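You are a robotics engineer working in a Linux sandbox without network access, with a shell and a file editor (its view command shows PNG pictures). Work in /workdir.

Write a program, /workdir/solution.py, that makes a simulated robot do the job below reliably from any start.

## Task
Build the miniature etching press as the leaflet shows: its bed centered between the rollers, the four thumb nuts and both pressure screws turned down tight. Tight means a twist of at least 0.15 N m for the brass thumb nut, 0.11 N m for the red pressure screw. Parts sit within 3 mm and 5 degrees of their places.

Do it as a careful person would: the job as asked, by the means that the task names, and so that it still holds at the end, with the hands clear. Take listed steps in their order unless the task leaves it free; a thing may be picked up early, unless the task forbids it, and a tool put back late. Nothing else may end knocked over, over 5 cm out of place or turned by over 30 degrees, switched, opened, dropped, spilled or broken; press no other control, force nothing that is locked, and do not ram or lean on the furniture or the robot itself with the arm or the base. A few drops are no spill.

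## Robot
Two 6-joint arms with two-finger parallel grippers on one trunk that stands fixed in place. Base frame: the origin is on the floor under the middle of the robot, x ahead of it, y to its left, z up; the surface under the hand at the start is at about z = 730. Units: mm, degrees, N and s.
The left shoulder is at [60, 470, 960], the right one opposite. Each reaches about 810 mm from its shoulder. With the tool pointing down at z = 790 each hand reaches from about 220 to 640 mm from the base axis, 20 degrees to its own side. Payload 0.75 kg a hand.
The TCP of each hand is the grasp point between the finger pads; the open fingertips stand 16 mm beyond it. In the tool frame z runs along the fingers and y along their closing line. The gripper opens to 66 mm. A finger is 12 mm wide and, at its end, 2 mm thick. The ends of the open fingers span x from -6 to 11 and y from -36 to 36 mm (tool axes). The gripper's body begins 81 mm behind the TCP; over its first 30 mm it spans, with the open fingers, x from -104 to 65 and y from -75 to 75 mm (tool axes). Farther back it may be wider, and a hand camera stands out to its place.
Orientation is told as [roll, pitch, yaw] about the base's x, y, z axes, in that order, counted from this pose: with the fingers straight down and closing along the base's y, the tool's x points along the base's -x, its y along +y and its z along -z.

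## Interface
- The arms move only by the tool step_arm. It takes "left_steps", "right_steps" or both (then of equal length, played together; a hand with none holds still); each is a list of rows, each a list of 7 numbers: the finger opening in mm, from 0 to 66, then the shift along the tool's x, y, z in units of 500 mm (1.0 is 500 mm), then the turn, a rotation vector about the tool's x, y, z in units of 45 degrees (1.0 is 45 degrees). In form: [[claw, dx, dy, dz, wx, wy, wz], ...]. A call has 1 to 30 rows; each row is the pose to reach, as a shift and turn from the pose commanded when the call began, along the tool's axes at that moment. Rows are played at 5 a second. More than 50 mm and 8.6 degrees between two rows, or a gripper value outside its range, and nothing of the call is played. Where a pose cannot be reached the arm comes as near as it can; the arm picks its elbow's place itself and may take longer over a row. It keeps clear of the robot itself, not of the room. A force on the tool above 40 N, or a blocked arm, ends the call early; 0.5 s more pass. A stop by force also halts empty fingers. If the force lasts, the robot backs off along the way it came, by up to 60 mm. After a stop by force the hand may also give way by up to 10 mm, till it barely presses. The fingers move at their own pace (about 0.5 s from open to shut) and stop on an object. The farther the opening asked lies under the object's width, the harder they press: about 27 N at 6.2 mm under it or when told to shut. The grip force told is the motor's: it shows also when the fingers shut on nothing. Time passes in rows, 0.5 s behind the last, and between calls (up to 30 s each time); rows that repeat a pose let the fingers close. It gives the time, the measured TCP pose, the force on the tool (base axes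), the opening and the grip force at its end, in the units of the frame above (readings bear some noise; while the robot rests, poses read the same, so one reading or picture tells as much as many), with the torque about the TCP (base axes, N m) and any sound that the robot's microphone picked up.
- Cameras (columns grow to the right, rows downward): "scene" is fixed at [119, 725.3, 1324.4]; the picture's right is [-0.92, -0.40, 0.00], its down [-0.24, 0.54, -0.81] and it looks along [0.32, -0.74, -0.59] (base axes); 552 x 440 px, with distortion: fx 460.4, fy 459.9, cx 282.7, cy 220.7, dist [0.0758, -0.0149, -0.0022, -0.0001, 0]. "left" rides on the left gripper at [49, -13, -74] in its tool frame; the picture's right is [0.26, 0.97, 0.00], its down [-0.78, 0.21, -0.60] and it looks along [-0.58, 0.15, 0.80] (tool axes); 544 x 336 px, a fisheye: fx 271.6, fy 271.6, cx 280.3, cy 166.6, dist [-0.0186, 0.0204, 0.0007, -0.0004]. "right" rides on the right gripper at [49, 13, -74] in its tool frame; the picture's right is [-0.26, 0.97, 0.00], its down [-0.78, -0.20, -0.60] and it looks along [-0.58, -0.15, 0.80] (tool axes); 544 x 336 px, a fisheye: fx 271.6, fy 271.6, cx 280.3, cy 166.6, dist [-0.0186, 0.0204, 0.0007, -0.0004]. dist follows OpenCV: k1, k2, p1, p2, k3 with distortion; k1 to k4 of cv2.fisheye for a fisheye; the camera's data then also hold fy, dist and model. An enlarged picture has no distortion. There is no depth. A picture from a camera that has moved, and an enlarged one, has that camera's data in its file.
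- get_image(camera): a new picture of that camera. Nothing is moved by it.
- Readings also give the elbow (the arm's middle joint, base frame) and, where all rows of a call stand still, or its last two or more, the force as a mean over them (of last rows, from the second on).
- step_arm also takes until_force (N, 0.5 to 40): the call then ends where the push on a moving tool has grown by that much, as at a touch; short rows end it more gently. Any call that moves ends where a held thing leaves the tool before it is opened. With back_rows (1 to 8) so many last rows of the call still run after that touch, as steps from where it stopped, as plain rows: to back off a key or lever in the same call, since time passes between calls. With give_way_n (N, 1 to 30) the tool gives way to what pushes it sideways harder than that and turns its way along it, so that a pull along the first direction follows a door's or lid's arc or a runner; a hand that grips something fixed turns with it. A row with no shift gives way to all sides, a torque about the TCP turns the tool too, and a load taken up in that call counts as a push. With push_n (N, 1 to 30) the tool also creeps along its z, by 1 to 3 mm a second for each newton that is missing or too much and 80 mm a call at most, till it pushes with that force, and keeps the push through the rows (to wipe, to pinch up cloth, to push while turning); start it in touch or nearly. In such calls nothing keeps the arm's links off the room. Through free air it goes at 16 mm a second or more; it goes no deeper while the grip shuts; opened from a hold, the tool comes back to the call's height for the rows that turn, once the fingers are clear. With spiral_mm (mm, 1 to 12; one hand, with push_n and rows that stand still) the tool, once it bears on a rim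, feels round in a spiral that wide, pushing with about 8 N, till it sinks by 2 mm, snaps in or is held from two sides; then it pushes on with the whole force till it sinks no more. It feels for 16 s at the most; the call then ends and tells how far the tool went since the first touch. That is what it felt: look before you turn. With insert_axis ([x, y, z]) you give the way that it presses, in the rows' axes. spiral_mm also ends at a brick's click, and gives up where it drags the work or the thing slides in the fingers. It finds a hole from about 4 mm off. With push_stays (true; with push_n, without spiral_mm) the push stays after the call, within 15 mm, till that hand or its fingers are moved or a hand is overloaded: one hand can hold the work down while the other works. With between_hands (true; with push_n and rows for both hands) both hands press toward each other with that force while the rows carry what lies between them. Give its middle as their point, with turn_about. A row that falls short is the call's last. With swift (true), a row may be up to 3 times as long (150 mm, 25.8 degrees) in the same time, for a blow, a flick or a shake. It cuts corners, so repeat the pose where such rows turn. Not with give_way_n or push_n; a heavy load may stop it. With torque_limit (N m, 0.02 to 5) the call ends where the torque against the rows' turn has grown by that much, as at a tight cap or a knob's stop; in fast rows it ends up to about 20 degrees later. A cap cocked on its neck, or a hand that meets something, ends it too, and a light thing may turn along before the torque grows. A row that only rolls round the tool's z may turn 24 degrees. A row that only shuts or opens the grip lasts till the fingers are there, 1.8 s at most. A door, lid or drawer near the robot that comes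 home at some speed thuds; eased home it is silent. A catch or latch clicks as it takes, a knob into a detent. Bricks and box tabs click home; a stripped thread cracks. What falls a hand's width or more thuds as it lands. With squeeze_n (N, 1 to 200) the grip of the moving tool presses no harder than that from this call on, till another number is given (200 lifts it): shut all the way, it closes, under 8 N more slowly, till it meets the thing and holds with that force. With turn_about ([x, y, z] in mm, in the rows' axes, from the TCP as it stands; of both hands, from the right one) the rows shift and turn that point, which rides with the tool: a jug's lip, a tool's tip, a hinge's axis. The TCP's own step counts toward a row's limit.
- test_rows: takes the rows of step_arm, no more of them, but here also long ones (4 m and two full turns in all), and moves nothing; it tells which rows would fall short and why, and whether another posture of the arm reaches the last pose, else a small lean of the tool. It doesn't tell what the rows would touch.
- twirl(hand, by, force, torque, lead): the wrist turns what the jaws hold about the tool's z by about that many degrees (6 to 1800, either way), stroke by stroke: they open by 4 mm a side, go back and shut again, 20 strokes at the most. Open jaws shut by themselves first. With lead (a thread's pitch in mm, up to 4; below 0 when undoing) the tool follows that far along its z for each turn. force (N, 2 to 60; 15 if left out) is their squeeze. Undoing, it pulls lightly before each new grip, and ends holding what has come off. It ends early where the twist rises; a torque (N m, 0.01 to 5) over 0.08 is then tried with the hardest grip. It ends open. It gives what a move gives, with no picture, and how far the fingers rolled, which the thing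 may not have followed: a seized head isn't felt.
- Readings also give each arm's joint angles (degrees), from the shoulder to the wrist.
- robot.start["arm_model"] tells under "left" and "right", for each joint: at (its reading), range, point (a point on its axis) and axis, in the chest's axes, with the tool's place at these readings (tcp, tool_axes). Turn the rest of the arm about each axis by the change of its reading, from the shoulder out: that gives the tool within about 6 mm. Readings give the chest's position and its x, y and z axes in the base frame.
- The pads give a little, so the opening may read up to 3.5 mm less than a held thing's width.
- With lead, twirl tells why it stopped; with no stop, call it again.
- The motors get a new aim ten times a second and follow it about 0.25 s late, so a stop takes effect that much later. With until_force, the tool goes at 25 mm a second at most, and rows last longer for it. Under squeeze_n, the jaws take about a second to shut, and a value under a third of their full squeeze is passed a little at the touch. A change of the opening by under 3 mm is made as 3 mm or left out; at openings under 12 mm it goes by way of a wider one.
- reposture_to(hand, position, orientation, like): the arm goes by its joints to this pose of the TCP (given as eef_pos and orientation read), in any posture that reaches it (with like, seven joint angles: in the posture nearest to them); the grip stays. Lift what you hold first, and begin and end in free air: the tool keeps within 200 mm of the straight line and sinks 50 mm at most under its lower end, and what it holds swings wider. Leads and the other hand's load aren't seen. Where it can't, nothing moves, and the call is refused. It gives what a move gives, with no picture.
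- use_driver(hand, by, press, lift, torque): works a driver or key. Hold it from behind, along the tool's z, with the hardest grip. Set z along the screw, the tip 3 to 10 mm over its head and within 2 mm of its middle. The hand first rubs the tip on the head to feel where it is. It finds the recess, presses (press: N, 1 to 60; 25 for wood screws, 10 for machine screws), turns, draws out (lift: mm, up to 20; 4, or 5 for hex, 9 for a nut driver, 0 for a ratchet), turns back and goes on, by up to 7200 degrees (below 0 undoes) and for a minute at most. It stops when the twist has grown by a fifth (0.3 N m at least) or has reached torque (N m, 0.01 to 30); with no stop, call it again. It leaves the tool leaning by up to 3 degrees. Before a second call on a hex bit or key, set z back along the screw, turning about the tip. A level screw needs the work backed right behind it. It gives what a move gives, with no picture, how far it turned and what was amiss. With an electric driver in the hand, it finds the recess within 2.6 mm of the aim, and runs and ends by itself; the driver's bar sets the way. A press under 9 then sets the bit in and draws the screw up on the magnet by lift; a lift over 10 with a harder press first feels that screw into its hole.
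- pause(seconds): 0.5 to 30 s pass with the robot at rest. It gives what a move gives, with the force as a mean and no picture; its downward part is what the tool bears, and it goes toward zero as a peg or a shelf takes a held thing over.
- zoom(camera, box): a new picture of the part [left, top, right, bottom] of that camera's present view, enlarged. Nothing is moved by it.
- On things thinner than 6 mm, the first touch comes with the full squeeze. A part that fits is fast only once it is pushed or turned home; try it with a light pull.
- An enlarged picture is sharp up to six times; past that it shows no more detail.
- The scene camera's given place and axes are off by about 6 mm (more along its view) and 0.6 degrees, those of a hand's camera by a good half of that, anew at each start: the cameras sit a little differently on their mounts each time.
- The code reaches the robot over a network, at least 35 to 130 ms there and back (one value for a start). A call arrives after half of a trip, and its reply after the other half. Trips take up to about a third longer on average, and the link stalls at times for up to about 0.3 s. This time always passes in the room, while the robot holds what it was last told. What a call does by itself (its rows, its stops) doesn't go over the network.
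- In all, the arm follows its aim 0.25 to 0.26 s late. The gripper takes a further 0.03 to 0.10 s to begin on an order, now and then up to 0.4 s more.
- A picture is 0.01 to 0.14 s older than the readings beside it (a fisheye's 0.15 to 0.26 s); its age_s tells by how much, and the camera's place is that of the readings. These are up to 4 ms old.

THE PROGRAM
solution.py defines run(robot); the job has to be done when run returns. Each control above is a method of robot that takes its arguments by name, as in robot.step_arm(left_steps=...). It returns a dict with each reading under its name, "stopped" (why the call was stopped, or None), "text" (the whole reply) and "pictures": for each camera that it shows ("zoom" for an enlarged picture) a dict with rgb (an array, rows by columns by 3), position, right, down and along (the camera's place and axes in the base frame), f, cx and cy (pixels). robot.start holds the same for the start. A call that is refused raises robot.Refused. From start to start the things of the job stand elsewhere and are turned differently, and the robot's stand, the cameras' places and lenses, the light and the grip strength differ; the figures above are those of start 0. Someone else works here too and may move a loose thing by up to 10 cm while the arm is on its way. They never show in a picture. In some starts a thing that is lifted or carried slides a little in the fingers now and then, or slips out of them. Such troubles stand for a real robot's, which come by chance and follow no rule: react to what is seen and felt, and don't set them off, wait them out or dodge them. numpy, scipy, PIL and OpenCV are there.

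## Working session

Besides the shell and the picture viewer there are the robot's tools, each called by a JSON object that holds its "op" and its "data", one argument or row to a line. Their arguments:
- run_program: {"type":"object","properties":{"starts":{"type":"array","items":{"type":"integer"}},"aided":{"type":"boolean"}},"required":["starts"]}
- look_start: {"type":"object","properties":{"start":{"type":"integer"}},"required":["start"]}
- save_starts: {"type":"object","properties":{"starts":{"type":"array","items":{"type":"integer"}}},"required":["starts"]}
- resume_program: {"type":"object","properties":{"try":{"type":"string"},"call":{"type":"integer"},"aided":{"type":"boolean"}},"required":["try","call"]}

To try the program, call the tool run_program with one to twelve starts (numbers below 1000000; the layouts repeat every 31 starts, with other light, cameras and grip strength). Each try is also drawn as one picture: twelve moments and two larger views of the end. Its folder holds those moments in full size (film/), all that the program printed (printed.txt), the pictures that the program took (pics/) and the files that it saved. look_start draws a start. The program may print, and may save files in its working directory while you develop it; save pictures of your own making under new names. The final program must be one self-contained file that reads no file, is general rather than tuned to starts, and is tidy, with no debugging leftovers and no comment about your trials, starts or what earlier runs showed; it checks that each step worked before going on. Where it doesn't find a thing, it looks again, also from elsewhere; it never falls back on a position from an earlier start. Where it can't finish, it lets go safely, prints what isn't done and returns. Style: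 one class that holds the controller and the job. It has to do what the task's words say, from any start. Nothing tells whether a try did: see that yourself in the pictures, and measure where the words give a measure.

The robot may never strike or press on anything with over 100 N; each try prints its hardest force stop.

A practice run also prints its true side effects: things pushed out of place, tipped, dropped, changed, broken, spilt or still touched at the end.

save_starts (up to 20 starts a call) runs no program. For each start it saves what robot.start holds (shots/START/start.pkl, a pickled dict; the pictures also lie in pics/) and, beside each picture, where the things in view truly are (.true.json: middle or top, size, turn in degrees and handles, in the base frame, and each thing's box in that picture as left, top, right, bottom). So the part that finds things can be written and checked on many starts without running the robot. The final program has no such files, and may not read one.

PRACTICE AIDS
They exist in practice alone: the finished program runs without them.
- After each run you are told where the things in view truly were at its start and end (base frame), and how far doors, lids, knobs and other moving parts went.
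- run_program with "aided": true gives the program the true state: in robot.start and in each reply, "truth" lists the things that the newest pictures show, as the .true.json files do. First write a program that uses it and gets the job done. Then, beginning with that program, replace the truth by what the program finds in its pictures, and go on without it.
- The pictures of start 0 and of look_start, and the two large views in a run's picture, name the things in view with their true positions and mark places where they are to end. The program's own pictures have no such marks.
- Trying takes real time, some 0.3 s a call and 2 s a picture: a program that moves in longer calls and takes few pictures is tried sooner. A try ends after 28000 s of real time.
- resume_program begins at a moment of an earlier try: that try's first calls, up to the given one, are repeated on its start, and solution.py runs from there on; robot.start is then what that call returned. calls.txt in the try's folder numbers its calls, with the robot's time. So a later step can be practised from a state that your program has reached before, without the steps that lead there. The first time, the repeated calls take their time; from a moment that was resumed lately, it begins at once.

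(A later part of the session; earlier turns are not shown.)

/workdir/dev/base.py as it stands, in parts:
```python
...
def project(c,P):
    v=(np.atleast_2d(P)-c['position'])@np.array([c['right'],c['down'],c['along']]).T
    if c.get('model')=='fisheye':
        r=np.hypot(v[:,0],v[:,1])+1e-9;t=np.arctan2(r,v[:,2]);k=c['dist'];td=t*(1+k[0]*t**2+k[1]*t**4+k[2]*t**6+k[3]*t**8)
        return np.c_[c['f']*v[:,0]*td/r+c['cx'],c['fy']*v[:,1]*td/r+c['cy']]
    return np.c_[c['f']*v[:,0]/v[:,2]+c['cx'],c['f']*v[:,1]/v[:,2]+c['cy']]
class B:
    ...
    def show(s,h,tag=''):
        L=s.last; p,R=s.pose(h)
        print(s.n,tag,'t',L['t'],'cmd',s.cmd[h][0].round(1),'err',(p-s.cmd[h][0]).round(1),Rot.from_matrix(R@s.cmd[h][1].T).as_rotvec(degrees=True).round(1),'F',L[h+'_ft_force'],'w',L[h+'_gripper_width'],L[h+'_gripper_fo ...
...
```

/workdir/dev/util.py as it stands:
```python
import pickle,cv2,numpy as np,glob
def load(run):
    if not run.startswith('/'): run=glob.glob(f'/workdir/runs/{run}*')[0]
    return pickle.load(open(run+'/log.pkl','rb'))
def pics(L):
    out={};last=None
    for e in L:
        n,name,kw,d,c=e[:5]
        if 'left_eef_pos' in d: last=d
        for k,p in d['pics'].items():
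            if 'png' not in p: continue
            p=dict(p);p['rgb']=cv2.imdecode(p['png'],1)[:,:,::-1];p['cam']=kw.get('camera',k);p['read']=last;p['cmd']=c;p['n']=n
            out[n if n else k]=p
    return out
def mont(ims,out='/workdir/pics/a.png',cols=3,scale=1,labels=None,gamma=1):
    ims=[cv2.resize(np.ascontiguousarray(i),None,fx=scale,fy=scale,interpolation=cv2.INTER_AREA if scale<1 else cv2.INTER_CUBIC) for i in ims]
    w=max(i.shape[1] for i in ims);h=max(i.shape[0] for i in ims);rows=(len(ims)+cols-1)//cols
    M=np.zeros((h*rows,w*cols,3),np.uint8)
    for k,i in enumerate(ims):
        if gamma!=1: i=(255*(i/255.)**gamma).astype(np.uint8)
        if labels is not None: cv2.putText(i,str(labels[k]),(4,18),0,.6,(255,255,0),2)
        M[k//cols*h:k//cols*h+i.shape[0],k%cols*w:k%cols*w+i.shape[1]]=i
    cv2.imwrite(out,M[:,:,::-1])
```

View /workdir/pics/a.png

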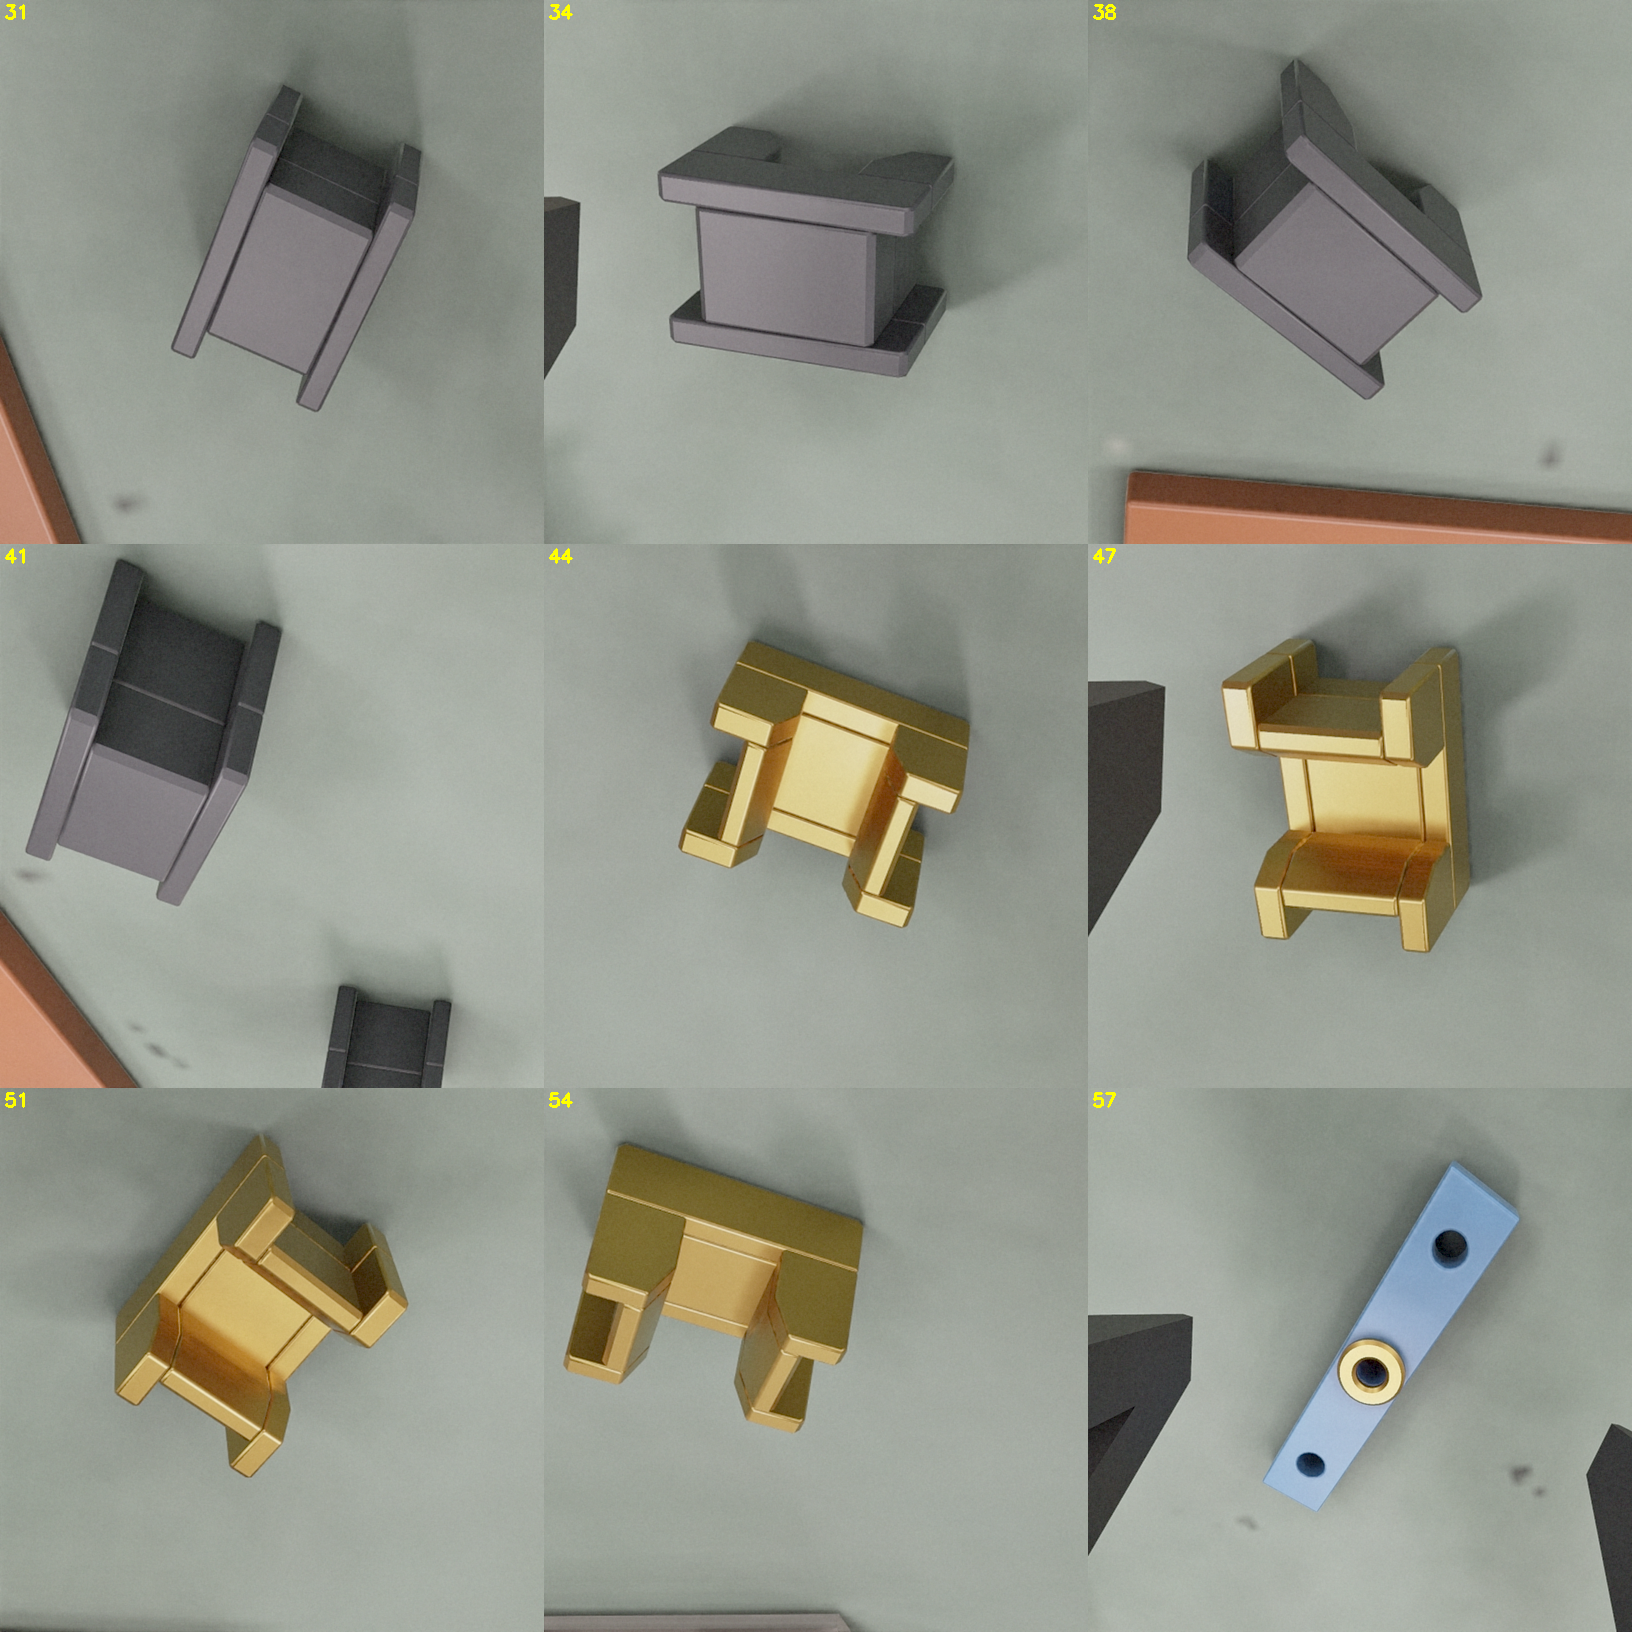

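View /workdir/pics/b.png

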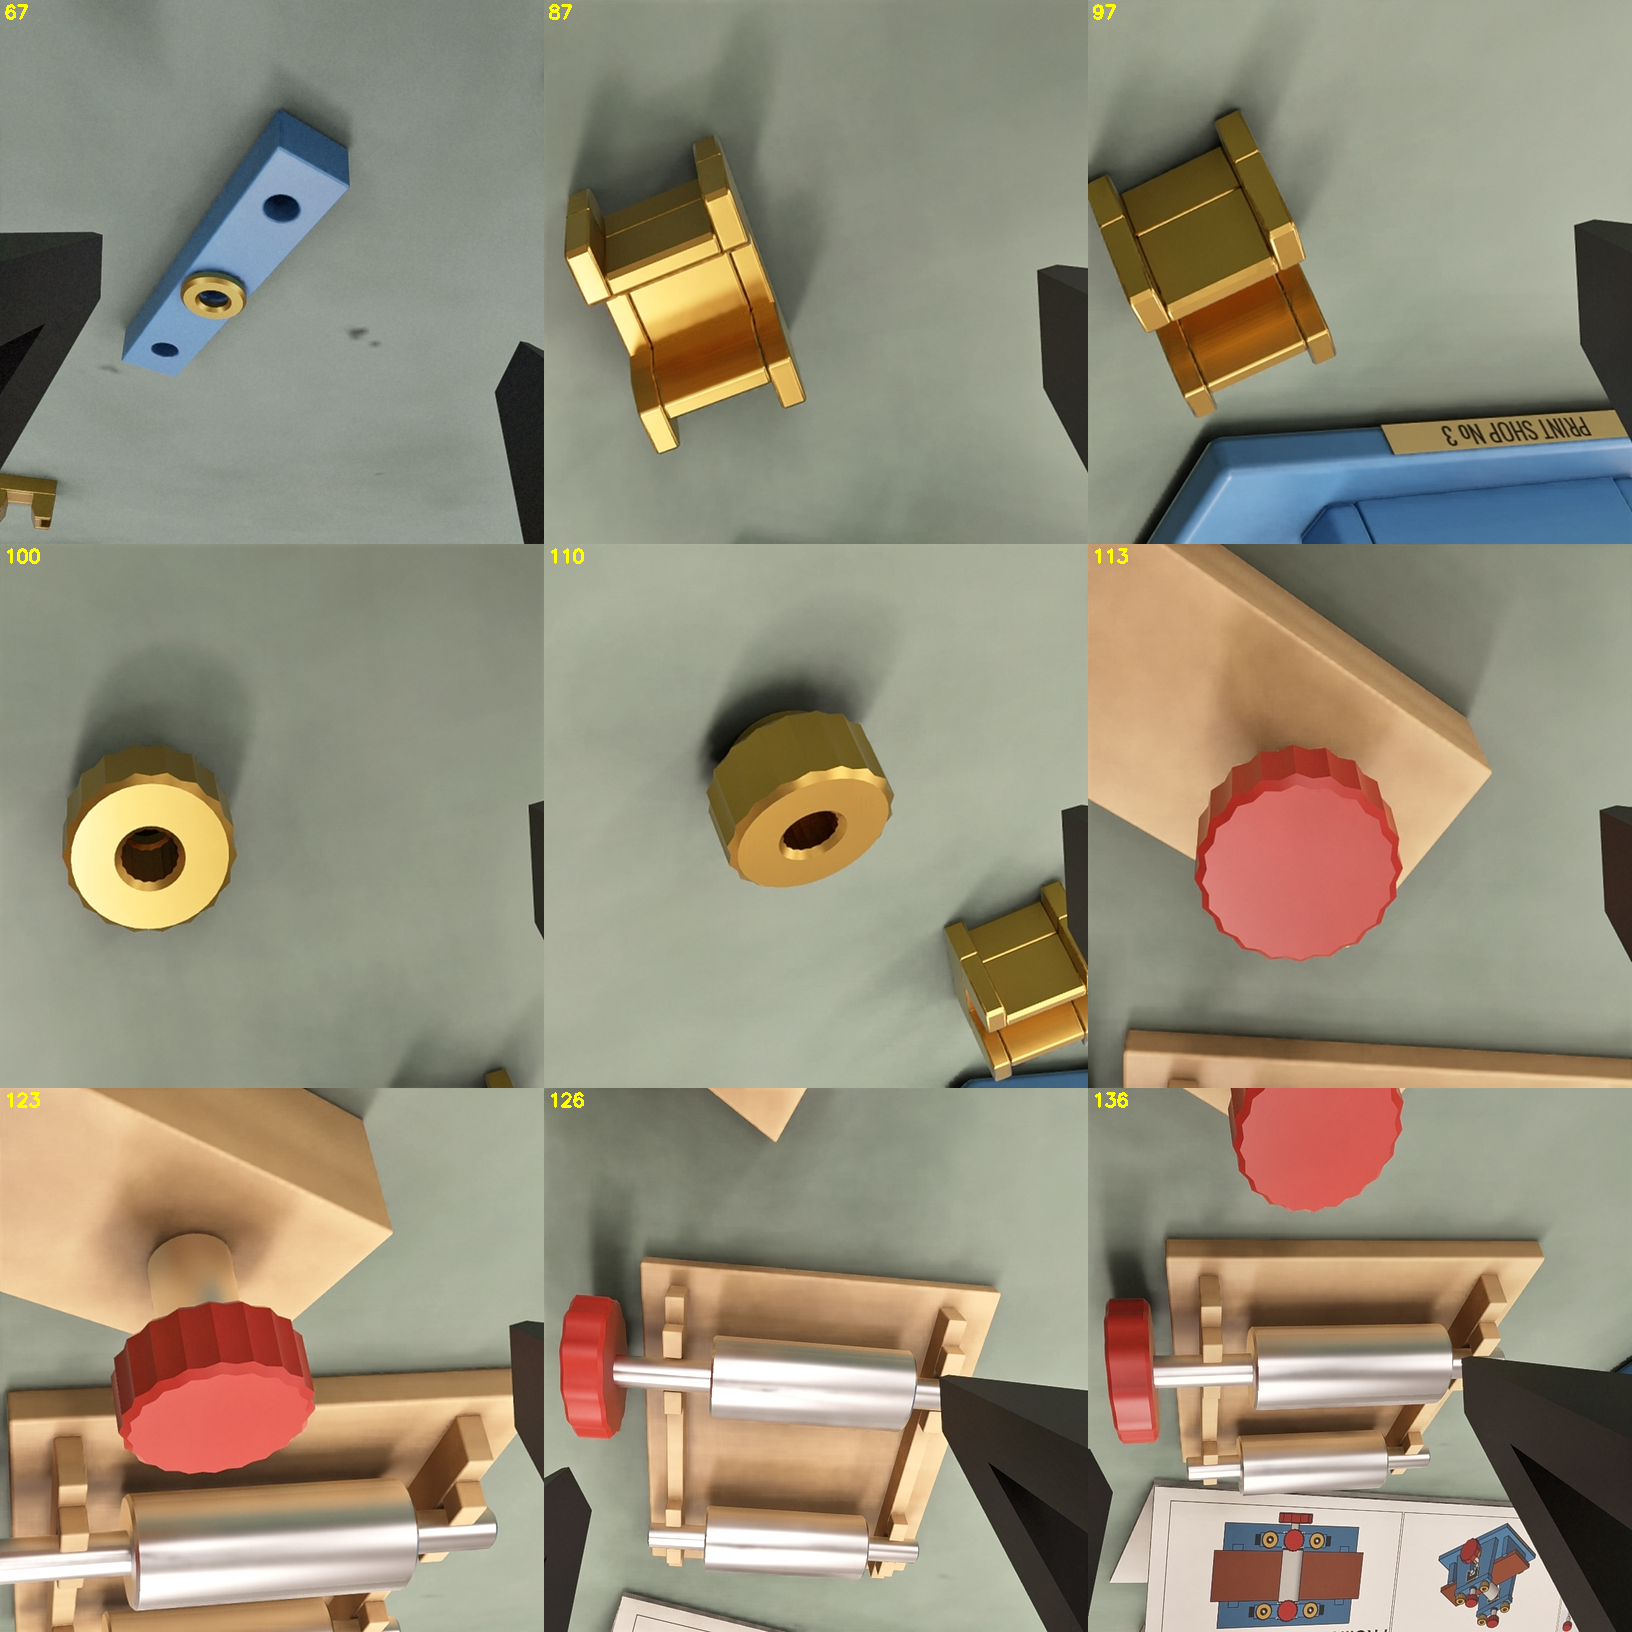

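```bash
cd /workdir/dev && cat > geo.py <<'E'
import cv2
import numpy as np
from scipy.optimize import least_squares
from scipy.spatial.transform import Rotation


def rot(axis, degrees):
    """4x4 turn about a named axis."""
    c, s = np.cos(np.radians(degrees)), np.sin(np.radians(degrees))
    i, j = {'x': (1, 2), 'y': (2, 0), 'z': (0, 1)}[axis]
    T = np.eye(4)
    T[i, i], T[i, j], T[j, i], T[j, j] = c, -s, s, c
    return T


def shift(x=0., y=0., z=0.):
    T = np.eye(4)
    T[:3, 3] = x, y, z
    return T


def twist(v):
    """4x4 pose from a shift (mm) and a rotation vector (degrees)."""
    T = shift(*v[:3])
    T[:3, :3] = Rotation.from_rotvec(np.array(v[3:], float), degrees=True).as_matrix()
    return T


def untwist(T):
    return np.r_[T[:3, 3], Rotation.from_matrix(T[:3, :3]).as_rotvec(degrees=True)]


def inv(T):
    out = np.eye(4)
    out[:3, :3] = T[:3, :3].T
    out[:3, 3] = -T[:3, :3].T @ T[:3, 3]
    return out


def apply(T, points):
    return np.asarray(points, float) @ T[:3, :3].T + T[:3, 3]


def unit(v):
    v = np.asarray(v, float)
    return v / (np.linalg.norm(v, axis=-1, keepdims=True) + 1e-12)


def norm(v):
    return float(np.linalg.norm(v))


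def wrap(angle, period=360.):
    return (angle + period / 2) % period - period / 2


def yaw_of(T):
    return float(np.degrees(np.arctan2(T[1, 0] - T[0, 1], T[0, 0] + T[1, 1])))
E
cat > vis.py <<'E'
from geo import *
from scipy.spatial import ConvexHull
#---


class Shape:
    """A rigid thing made of convex pieces: its edges, and what it hides from a camera."""

    def __init__(self):
        self.solids, self.lines, self.rings, self.rods = [], [], [], []
        self.cache = {}

    def hull(self, corners):
        corners = np.asarray(corners, float)
        planes = np.unique(ConvexHull(corners).equations.round(5), axis=0)
        self.solids.append((corners, planes))
        return self

    def prism(self, outline, y0, y1, along=None):
        """An x-z outline drawn out along y; `along` lists the corners whose y edges show."""
        n = len(outline)
        a, b = (np.array([[x, y, z] for x, z in outline], float) for y in (y0, y1))
        for i in range(n):
            self.lines += [(a[i], a[i - 1]), (b[i], b[i - 1])]
            if along is None or i in along:
                self.lines.append((a[i], b[i]))
        return self.hull(np.r_[a, b])

    def box(self, x0, x1, y0, y1, z0, z1):
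        return self.prism([(x0, z0), (x1, z0), (x1, z1), (x0, z1)], y0, y1)

    def ring(self, centre, axis, radius):
        axis = unit(axis)
        u = unit(np.cross(axis, [1, .1, .2]))
        self.rings.append((np.array(centre, float), u * radius, np.cross(axis, u) * radius))
        return self

    def rod(self, a, b, radius, rims=(0, 1)):
        a, b = np.array(a, float), np.array(b, float)
        u = unit(np.cross(b - a, [1, .1, .2]))
        v = np.cross(unit(b - a), u)
        t = np.arange(16)[:, None] * np.pi / 8
        rim = radius * (np.cos(t) * u + np.sin(t) * v)
        for i in rims:
            self.ring((a, b)[i], b - a, radius)
        self.rods.append((a, b, radius))
        return self.hull(np.r_[a + rim, b + rim])

    def corners(self):
        return np.concatenate([c for c, _ in self.solids])

    def edges(self, eye, step):
        """Points on the edges and on the outlines of rods as seen from eye, with their directions."""
        if step not in self.cache:
            points, ways = [np.zeros((0, 3))], [np.zeros((0, 3))]
            for a, b in self.lines:
                n = int(norm(b - a) / step + .5)
                points.append(a + (b - a) * ((np.arange(n) + .75) / (n + .5))[:, None])
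                ways.append(np.tile(unit(b - a), (n, 1)))
            for c, u, v in self.rings:
                n = max(10, int(2 * np.pi * norm(u) / step))
                t = np.arange(n)[:, None] * 2 * np.pi / n
                points.append(c + np.cos(t) * u + np.sin(t) * v)
                ways.append(unit(np.cos(t) * v - np.sin(t) * u))
            self.cache[step] = np.concatenate(points), np.concatenate(ways)
        points, ways = ([part] for part in self.cache[step])
        for a, b, radius in self.rods:
            axis = unit(b - a)
            out = eye - a - axis * ((eye - a) @ axis)
            c = min(radius / (norm(out) + 1e-9), 1.)
            n = int(norm(b - a) / step + .5)
            spine = a + (b - a) * ((np.arange(n) + .75) / (n + .5))[:, None]
            for s in (-1, 1):
                points.append(spine + radius * (c * unit(out) + s * np.sqrt(1 - c * c) * np.cross(axis, unit(out))))
                ways.append(np.tile(axis, (n, 1)))
        return np.concatenate(points), np.concatenate(ways)

    def hides(self, points, eye, grow=-.12):
        """Which of the points cannot be seen from eye (all in the shape's own axes)."""
        hidden = np.zeros(len(points), bool)
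        for _, planes in self.solids:
            near = points @ planes[:, :3].T + planes[:, 3] - grow
            far = planes[:, :3] @ eye + planes[:, 3] - grow
            slope = far - near
            cut = -near / np.where(np.abs(slope) < 1e-9, 1e-9, slope)
            enter = np.where(slope < 0, cut, 0).max(1)
            leave = np.where(slope >= 0, cut, 1).min(1)
            hidden |= enter < leave
        return hidden


class View:
    """One picture with its lens; all points are in the camera's own axes (right, down, along)."""

    def __init__(self, picture):
        self.rgb = np.ascontiguousarray(picture['rgb'])
        self.f = np.array([picture['f'], picture.get('fy', picture['f'])])
        self.centre = np.array([picture['cx'], picture['cy']])
        self.lens, self.dist = picture.get('model'), np.array(picture.get('dist', [0.] * 5), float)
        self.told = shift(*picture['position'])
        self.told[:3, :3] = Rotation.from_matrix(np.array([picture[k] for k in ('right', 'down', 'along')]).T).as_matrix()
        self.size = np.array(self.rgb.shape[1::-1])
        tone = np.log(cv2.GaussianBlur(self.rgb.astype(np.float32), (0, 0), .8) + 14)
        r, g, b = np.moveaxis(tone, 2, 0)
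        self.tone = np.dstack([(r + g + b) / 3, 1.2 * (r - g), .9 * (b - g)])
        self.response = {}

    def project(self, points):
        p = np.atleast_2d(points)
        if self.lens == 'fisheye':
            r = np.hypot(p[:, 0], p[:, 1]) + 1e-9
            t = np.arctan2(r, p[:, 2])
            xy = p[:, :2] * (t * np.polyval(np.r_[self.dist[::-1], 1], t * t) / r)[:, None]
        else:
            xy = p[:, :2] / np.maximum(p[:, 2:], 1.)
            r2 = np.minimum((xy ** 2).sum(1, keepdims=True), 1.)
            xy = xy * (1 + self.dist[0] * r2 + self.dist[1] * r2 * r2)
        return xy * self.f + self.centre

    def rays(self, pixels):
        xy = (np.atleast_2d(pixels) - self.centre) / self.f
        bent = np.linalg.norm(xy, axis=1, keepdims=True) + 1e-9
        t = bent
        for _ in range(5):
            t = bent / np.polyval(np.r_[self.dist[3::-1] if self.lens == 'fisheye' else self.dist[1::-1], 1], t * t)
        if self.lens == 'fisheye':
            return np.c_[xy / bent * np.sin(t), np.cos(t)]
        return unit(np.c_[xy / bent * t, np.ones(len(xy))])

    def inside(self, pixels, margin=3):
        return ((pixels >= margin) & (pixels <= self.size - 1 - margin)).all(-1)

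    def visible(self, shape, pose, blockers=(), spacing=6., step=None):
        """Edge points of a shape that the picture should show, and their directions, in the shape's axes."""
        eye = inv(pose)[:3, 3]
        if step is None:
            step = float(2 ** (np.round(2 * np.log2(spacing * norm(pose[:3, 3]) / self.f[0])) / 2))
        points, ways = shape.edges(eye, step)
        seen = apply(pose, points)
        keep = self.inside(self.project(seen)) & (seen[:, 2] > 15) & (np.abs((ways * unit(eye - points)).sum(1)) < .97)
        for other, place, grow in [(shape, pose, -.12), *blockers]:
            back = inv(place)
            keep[keep] = ~other.hides(apply(back, seen[keep]), back[:3, 3], grow)
        return points[keep], ways[keep]

    def normals(self, pose, points, ways):
        pixels = self.project(apply(pose, points))
        along = unit(self.project(apply(pose, points + .2 * ways)) - pixels)
        return pixels, np.c_[-along[:, 1], along[:, 0]]

    def steps(self, pixels, normals, reach, count=4):
        """The strongest colour steps along each normal: their offsets in pixels and their strengths."""
        offsets = np.arange(-reach - 2, reach + 2.1, 1.)
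        profile = 0
        for side in (-1.5, 0, 1.5):
            at = pixels[:, None] + normals[:, None] * offsets[:, None] + side * normals[:, None, ::-1] * [1, -1]
            at = at.astype(np.float32)
            profile = profile + cv2.remap(self.tone, at[..., 0], at[..., 1], cv2.INTER_LINEAR, borderMode=cv2.BORDER_REPLICATE) / 3
        slope = np.linalg.norm(profile[:, 2:] - profile[:, :-2], axis=2) / 2
        left, mid, right = slope[:, :-2], slope[:, 1:-1], slope[:, 2:]
        peak = np.where((mid >= left) & (mid > right) & (mid > .012), mid, 0)
        exact = offsets[2:-2] + .5 * (left - right) / np.minimum(left - 2 * mid + right, -1e-9)
        best = np.argsort(-peak, axis=1)[:, :count]
        strength = np.take_along_axis(peak, best, 1)
        return np.where(strength > 0, np.take_along_axis(exact, best, 1), 0), strength

    def match(self, pose, points, ways, reach):
        """For each edge point: the normal, the place of the likeliest step along it, and a weight."""
        pixels, normals = self.normals(pose, points, ways)
        offset, strength = self.steps(pixels, normals, int(np.ceil(reach)))
        trust = np.minimum(strength / .07, 1) * (1 + np.minimum(strength, .3))
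        best = np.argmax(trust / (1 + (offset / (.4 * reach)) ** 2), axis=1)[:, None]
        offset, trust = np.take_along_axis(offset, best, 1)[:, 0], np.take_along_axis(trust, best, 1)[:, 0]
        return normals, (pixels * normals).sum(1) + offset, trust, offset

    def fit(self, shape, pose, blockers=(), slack=(20, 20, 20, 8, 8, 8), reaches=(12, 8, 5, 3, 2, 2), pivot=(0, 0, 0), prior=None):
        """Refines a pose on the picture's edges; slack is the doubt in the prior, in the shape's axes."""
        middle = shift(*pivot)
        prior = pose if prior is None else prior
        stiff = 1 / np.array(slack, float)
        normal, points = np.diag(stiff ** 2), []
        for turn, reach in enumerate(reaches):
            if turn % 2 == 0:
                points, ways = self.visible(shape, pose, blockers)
            if len(points) < 12:
                return Fit(pose, 0., len(points), normal)
            normals, goal, trust, _ = self.match(pose, points, ways, reach)
            for _ in range(3):
                place = (self.project(apply(pose, points)) * normals).sum(1)
                jacobian = np.array([(self.project(apply(pose @ middle @ nudge @ inv(middle), points)) * normals).sum(1) - place
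                                     for nudge in NUDGES]).T / .01
                weight = .3 * trust / (1 + ((goal - place) / (.35 * reach)) ** 2) ** 2 * (2 / reach) ** 2
                off = untwist(inv(middle) @ inv(prior) @ pose @ middle)
                normal = jacobian.T @ (weight[:, None] * jacobian) + np.diag(stiff ** 2)
                move = np.linalg.solve(normal, jacobian.T @ (weight * (goal - place)) - off * stiff ** 2)
                pose = pose @ middle @ twist(move) @ inv(middle)
        _, _, trust, offset = self.match(pose, points, ways, 3)
        return Fit(pose, float(np.mean(np.minimum(trust * 2, 1) * np.exp(-(offset / 2) ** 2))), len(points), normal)

    def responses(self, blur):
        """For eight edge directions: how near each pixel lies to such an edge."""
        if blur not in self.response:
            gx, gy = (cv2.Sobel(self.tone, cv2.CV_32F, *d, scale=1 / 8) for d in ((1, 0), (0, 1)))
            xx, xy, yy = (gx * gx).sum(2), (gx * gy).sum(2), (gy * gy).sum(2)
            power = xx + yy + 1e-9
            strength = np.clip((np.sqrt(power) - .012) / .05, 0, 1)
            maps = []
            for k in range(8):
                c, s = np.cos(k * np.pi / 8), np.sin(k * np.pi / 8)
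                layer = (strength * ((c * c * xx + 2 * c * s * xy + s * s * yy) / power) ** 6).astype(np.float32)
                maps.append(cv2.GaussianBlur(cv2.dilate(layer, np.ones((blur | 1,) * 2, np.uint8)), (0, 0), .6 * blur))
            self.response[blur] = np.array(maps)
        return self.response[blur]

    def search(self, shape, poses, radius, blockers=(), blur=4, keep=3):
        """The best of the poses, each shifted across the line of sight by up to radius pixels."""
        maps = np.pad(self.responses(blur), ((0, 0), (radius, radius), (radius, radius)))
        stride = max(1, blur * 3 // 4)
        grid = np.arange(-(radius // stride), radius // stride + 1) * stride
        found = []
        for pose in poses:
            points, ways = self.visible(shape, pose, blockers, spacing=10.)
            if len(points) < 10:
                continue
            pixels, normals = self.normals(pose, points, ways)
            way = np.round(np.arctan2(normals[:, 1], normals[:, 0]) * 8 / np.pi).astype(int) % 8
            u, v = (np.round(pixels).astype(int) + radius).T
            score = maps[way[:, None, None], v[:, None, None] + grid[:, None], u[:, None, None] + grid].mean(0)
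            dv, du = np.unravel_index(score.argmax(), score.shape)
            a, b = self.rays([pixels.mean(0), pixels.mean(0) + [grid[du], grid[dv]]])
            found.append((score.max(), shift(*(b - a) * np.linalg.norm(apply(pose, points), axis=1).mean()) @ pose))
        return [pose for _, pose in sorted(found, key=lambda f: -f[0])[:keep]]


NUDGES = [twist(.01 * row) for row in np.eye(6)]
from collections import namedtuple
Fit = namedtuple('Fit', 'pose score count information')
E
cat >> util.py <<'E'
def draw(v,items,im=None,scale=1):
    """items: (shape,pose,blockers)"""
    from geo import apply
    im=(255*(v.rgb/255.)**.7).astype(np.uint8) if im is None else im
    if scale!=1: im=cv2.resize(im,None,fx=scale,fy=scale,interpolation=cv2.INTER_CUBIC)
    for k,(s,T,bl) in enumerate(items):
        p,w=v.visible(s,T,bl,spacing=4/scale**.5)
        if len(p)==0: continue
        for u in (v.project(apply(T,p))+.5)*scale-.5:
            cv2.circle(im,(int(u[0]*16),int(u[1]*16)),10,[(255,0,0),(255,255,0),(255,0,255),(0,255,0),(0,255,255)][k%5],-1,cv2.LINE_AA,4)
    return im
E
cat > m0.py <<'E'
from vis import *
def frame(d):
    s=Shape()
    s.box(-d['bx'],d['bx'],-d['by'],d['by'],0,d['bz'])
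    for y in (-1,1):
        y0,y1=y*d['py0'],y*d['py1']
        s.box(-d['px0'],d['px0'],y0,y1,d['bz'],d['fz'])
        for x in (-1,1):
            s.prism([(x*d['px0'],d['bz']),(x*d['px1'],d['bz']),(x*d['px2'],d['pz']),(x*d['px0'],d['pz'])],y0,y1)
            s.rod((x*d['sx'],y*d['sy'],d['pz']),(x*d['sx'],y*d['sy'],d['sz']),d['sr'],rims=(0,))
            s.ring((x*d['sx'],y*d['sy'],d['st']),(0,0,1),d['sr2'])
            s.box(x*d['ex0'],x*d['ex1'],y*d['ey0'],y*d['ey1'],d['bz'],d['ez'])
    for x in (-1,1): s.box(x*d['wx0'],x*d['wx1'],-d['ey0'],d['ey0'],d['bz'],d['wz'])
    return s
FD=dict(bx=85,by=60,bz=10,py0=36,py1=48,px0=10,px1=48,px2=39,pz=82,fz=16,sx=31,sy=42,sz=103,st=104,sr=3,sr2=2.2,ex0=62,ex1=73,ey0=30,ey1=36,ez=48,wx0=62,wx1=72,wz=42)
E
python3 - <<'E'
from util import *
from m0 import *
P=pics(load('005'))
S=frame(FD);W=shift(515,30,730)
ims=[]
for k in [4,7,10,13,17,20,23,27,72,75,78,81,84]:
    v=View(P[k]);T=inv(v.told)@W
    c=v.search(S,[T@rot('z',a) for a in (-4,0,4)],110,blur=8)
    f=max([v.fit(S,t,pivot=(0,0,40)) for t in c],key=lambda f:f.score)
    print(k,round(f.score,2),f.count,untwist(inv(v.told)@W@inv(f.pose)).round(1))
    ims.append(draw(v,[(S,f.pose,())]))
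mont([ims[i] for i in (0,2,3,4,5,12)])
E
```

```text
4 0.7 827 [ 7.3 13.   1.5  3.9 -3.6  1.5]
7 0.69 794 [ 9.8  6.7  0.9  0.3 -5.   0.2]
10 0.69 885 [ 8.5 10.   3.9 -0.9 -4.2  1.1]
13 0.66 922 [ 5.4  3.2  0.9 -2.8 -0.8  1.8]
17 0.74 770 [ 0.3 15.2  2.4  3.7  0.4  1.2]
20 0.69 802 [12.8 12.9  3.6  0.3 -0.3 -0.4]
23 0.68 798 [ 7.5 15.3  7.   0.7 -0.2 -0.7]
27 0.71 794 [14.5  1.7 -1.2 -1.3 -0.4 -0.7]
72 0.77 862 [ 6.7 -6.2 -3.8 -1.1  2.4  1.5]
75 0.68 837 [ 9.7 -0.6  2.1 -2.8  0.7 -0. ]
78 0.56 892 [ 6.   9.   5.1 -1.7 -1.2 -1.7]
81 0.67 795 [10.7  4.9  1.4 -2.3  0.7 -0.5]
84 0.7 805 [11.9 -4.  -6.6 -0.8  2.1  0.7]
```

View /workdir/pics/a.png

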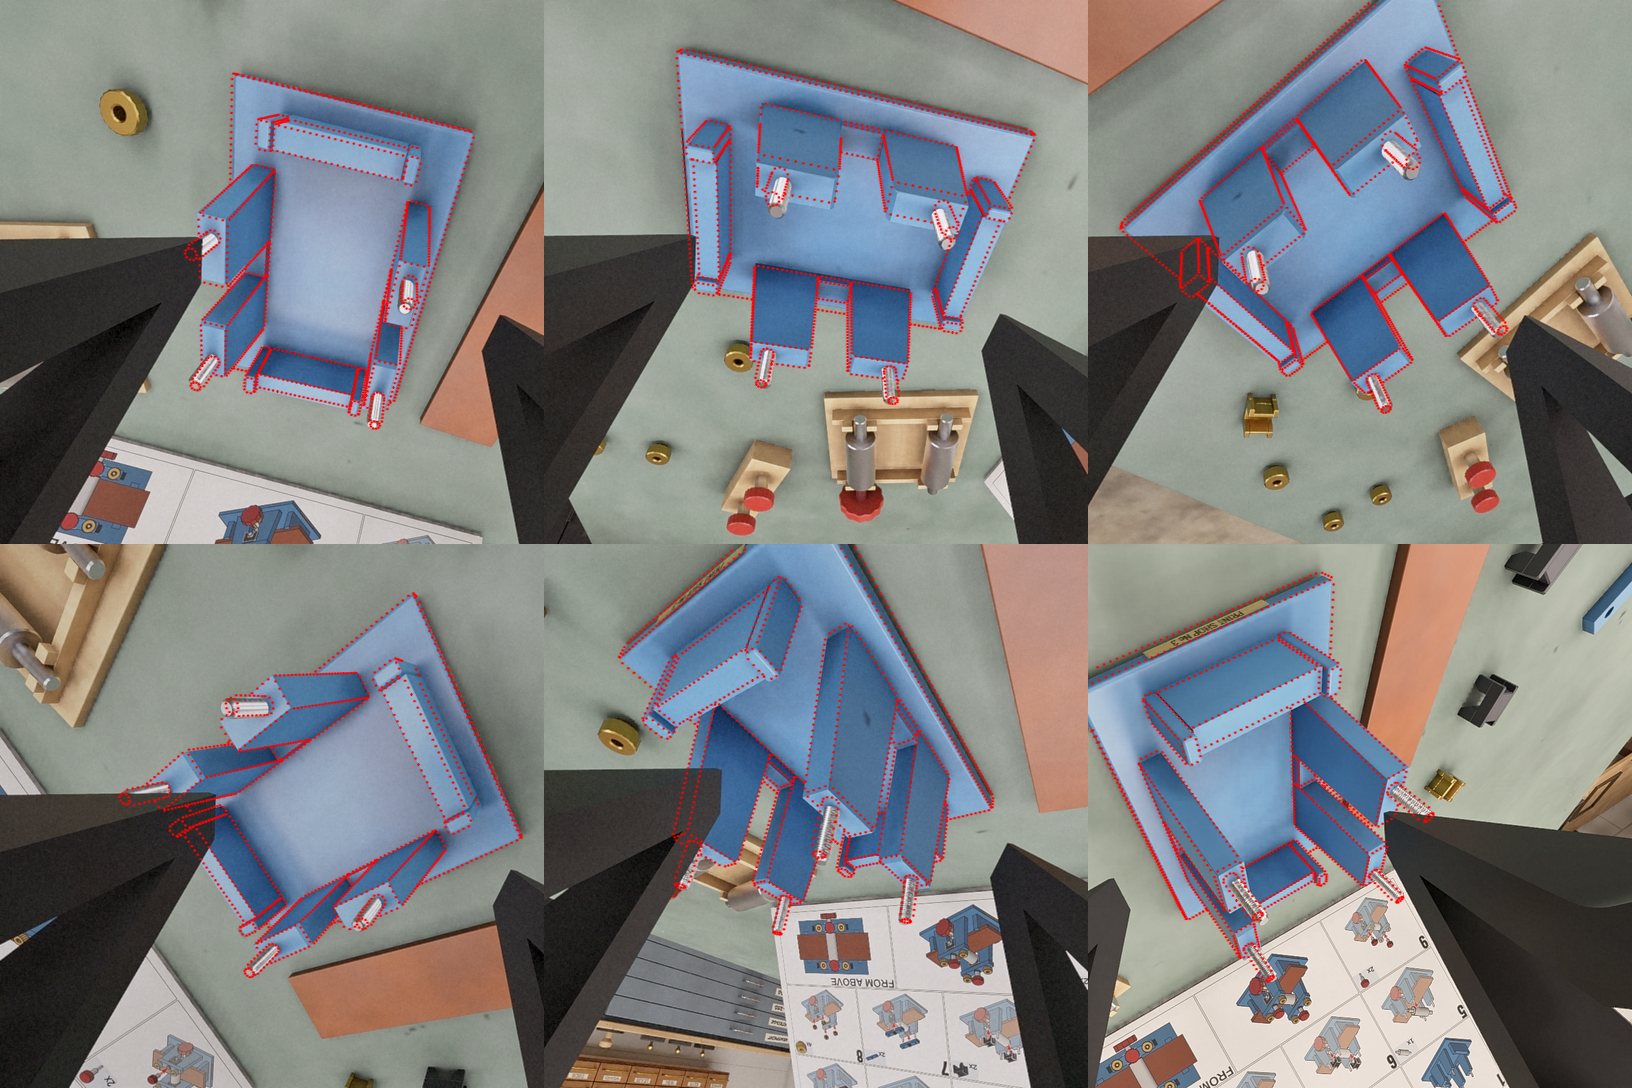

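```bash
cd /workdir/dev && cat > dims.py <<'E'
from vis import *
def fitdims(make,d,views,poses,fixed=(),reaches=(8,8,6,5,4,3,3,2,2,2),blockers=None,step=2.,prior=3.,ptie=None):
    d=dict(d);keys=[k for k in d if k not in fixed];d0=dict(d);poses=list(poses);K=len(keys)
    for reach in reaches:
        S=make(d);Sp=[(make({**d,k:d[k]+.001}),make({**d,k:d[k]-.001})) for k in keys]
        H=np.zeros((K+6*len(views),)*2);g=np.zeros(len(H));res=[]
        for i,(v,T) in enumerate(zip(views,poses)):
            eye=inv(T)[:3,3];p,w=S.edges(eye,step);c=apply(T,p)
            m=v.inside(v.project(c))&(c[:,2]>15)&(np.abs((w*unit(eye-p)).sum(1))<.97)
            for o,pl,gr in [(S,T,-.12),*(blockers[i] if blockers else ())]:
                m[m]=~o.hides(apply(inv(pl),c[m]),inv(pl)[:3,3],gr)
            n,goal,tr,off=v.match(T,p[m],w[m],reach)
            f=lambda T,p:(v.project(apply(T,p[m]))*n).sum(1)
            pl=f(T,p);J=np.zeros((m.sum(),len(H)))
            for j,(s1,s2) in enumerate(Sp):
                q=s1.edges(eye,step)[0];sg=1
                if len(q)!=len(p) or np.abs(q-p).max()>.1: q=s2.edges(eye,step)[0];sg=-1
                if len(q)==len(p) and np.abs(q-p).max()<.1: J[:,j]=sg*(f(T,q)-pl)/.001
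            for j,N in enumerate(NUDGES): J[:,K+6*i+j]=(f(T@N,p)-pl)/.01
            wt=tr/(1+(off/(.35*reach))**2)**2
            H+=J.T@(wt[:,None]*J);g+=J.T@(wt*off);res.append(np.mean(np.minimum(tr*2,1)*np.exp(-(off/2)**2)))
        H+=np.diag([1/prior**2]*K+[1e-3]*(len(H)-K));g[:K]+=[(d0[k]-d[k])/prior**2 for k in keys]
        x=np.linalg.solve(H,g)
        for j,k in enumerate(keys): d[k]+=x[j]
        poses=[T@twist(x[K+6*i:K+6*i+6]) for i,T in enumerate(poses)]
    sd=np.sqrt(np.diag(np.linalg.inv(H)))
    print(' '.join(f'{k}={d[k]:.2f}'+(f'(?{sd[j]:.1f})' if sd[j]>.15 else '') for j,k in enumerate(keys)));print('scores',np.round(res,2))
    return d,poses
E
python3 - <<'E'
from util import *
from m0 import *
from dims import *
P=pics(load('005'))
S=frame(FD);W=shift(515,30,730)
V=[];Ts=[]
for k in [4,7,10,13,17,20,23,27,72,75,78,81,84]:
    v=View(P[k]);T=inv(v.told)@W
    c=v.search(S,[T@rot('z',a) for a in (-4,0,4)],110,blur=8)
    f=max([v.fit(S,t,pivot=(0,0,40)) for t in c],key=lambda f:f.score)
    V.append(v);Ts.append(f.pose)
d,Ts=fitdims(frame,FD,V,Ts,fixed=('bx',))
d,Ts=fitdims(frame,d,V,Ts,fixed=('bx',))
pickle.dump((d,Ts),open('/tmp/fr.pkl','wb'))
S=frame(d)
mont([draw(V[i],[(S,Ts[i],())],scale=1.6) for i in (2,12)],cols=2)
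E
```

```text
by=60.05 bz=9.90 py0=36.25 py1=47.99 px0=10.66 px1=47.96 px2=39.95 pz=82.36 fz=17.77 sx=30.51 sy=42.28 sz=103.00(?3.0) st=104.23 sr=2.54 sr2=2.30 ex0=62.90 ex1=73.55 ey0=29.63 ey1=35.69 ez=47.09 wx0=62.22 wx1=74.12 wz=43.39
scores [0.89 0.87 0.84 0.83 0.85 0.86 0.84 0.84 0.89 0.86 0.86 0.86 0.88]
by=60.08 bz=9.88 py0=36.26 py1=48.02 px0=10.67 px1=47.94 px2=39.99 pz=82.35 fz=17.76 sx=30.16 sy=42.14 sz=103.00(?3.0) st=104.84 sr=2.81 sr2=1.97 ex0=62.94 ex1=73.55 ey0=29.45 ey1=35.73 ez=47.23 wx0=62.24 wx1=74.16 wz=43.40
scores [0.9  0.88 0.85 0.84 0.86 0.87 0.84 0.84 0.9  0.86 0.87 0.86 0.88]
```

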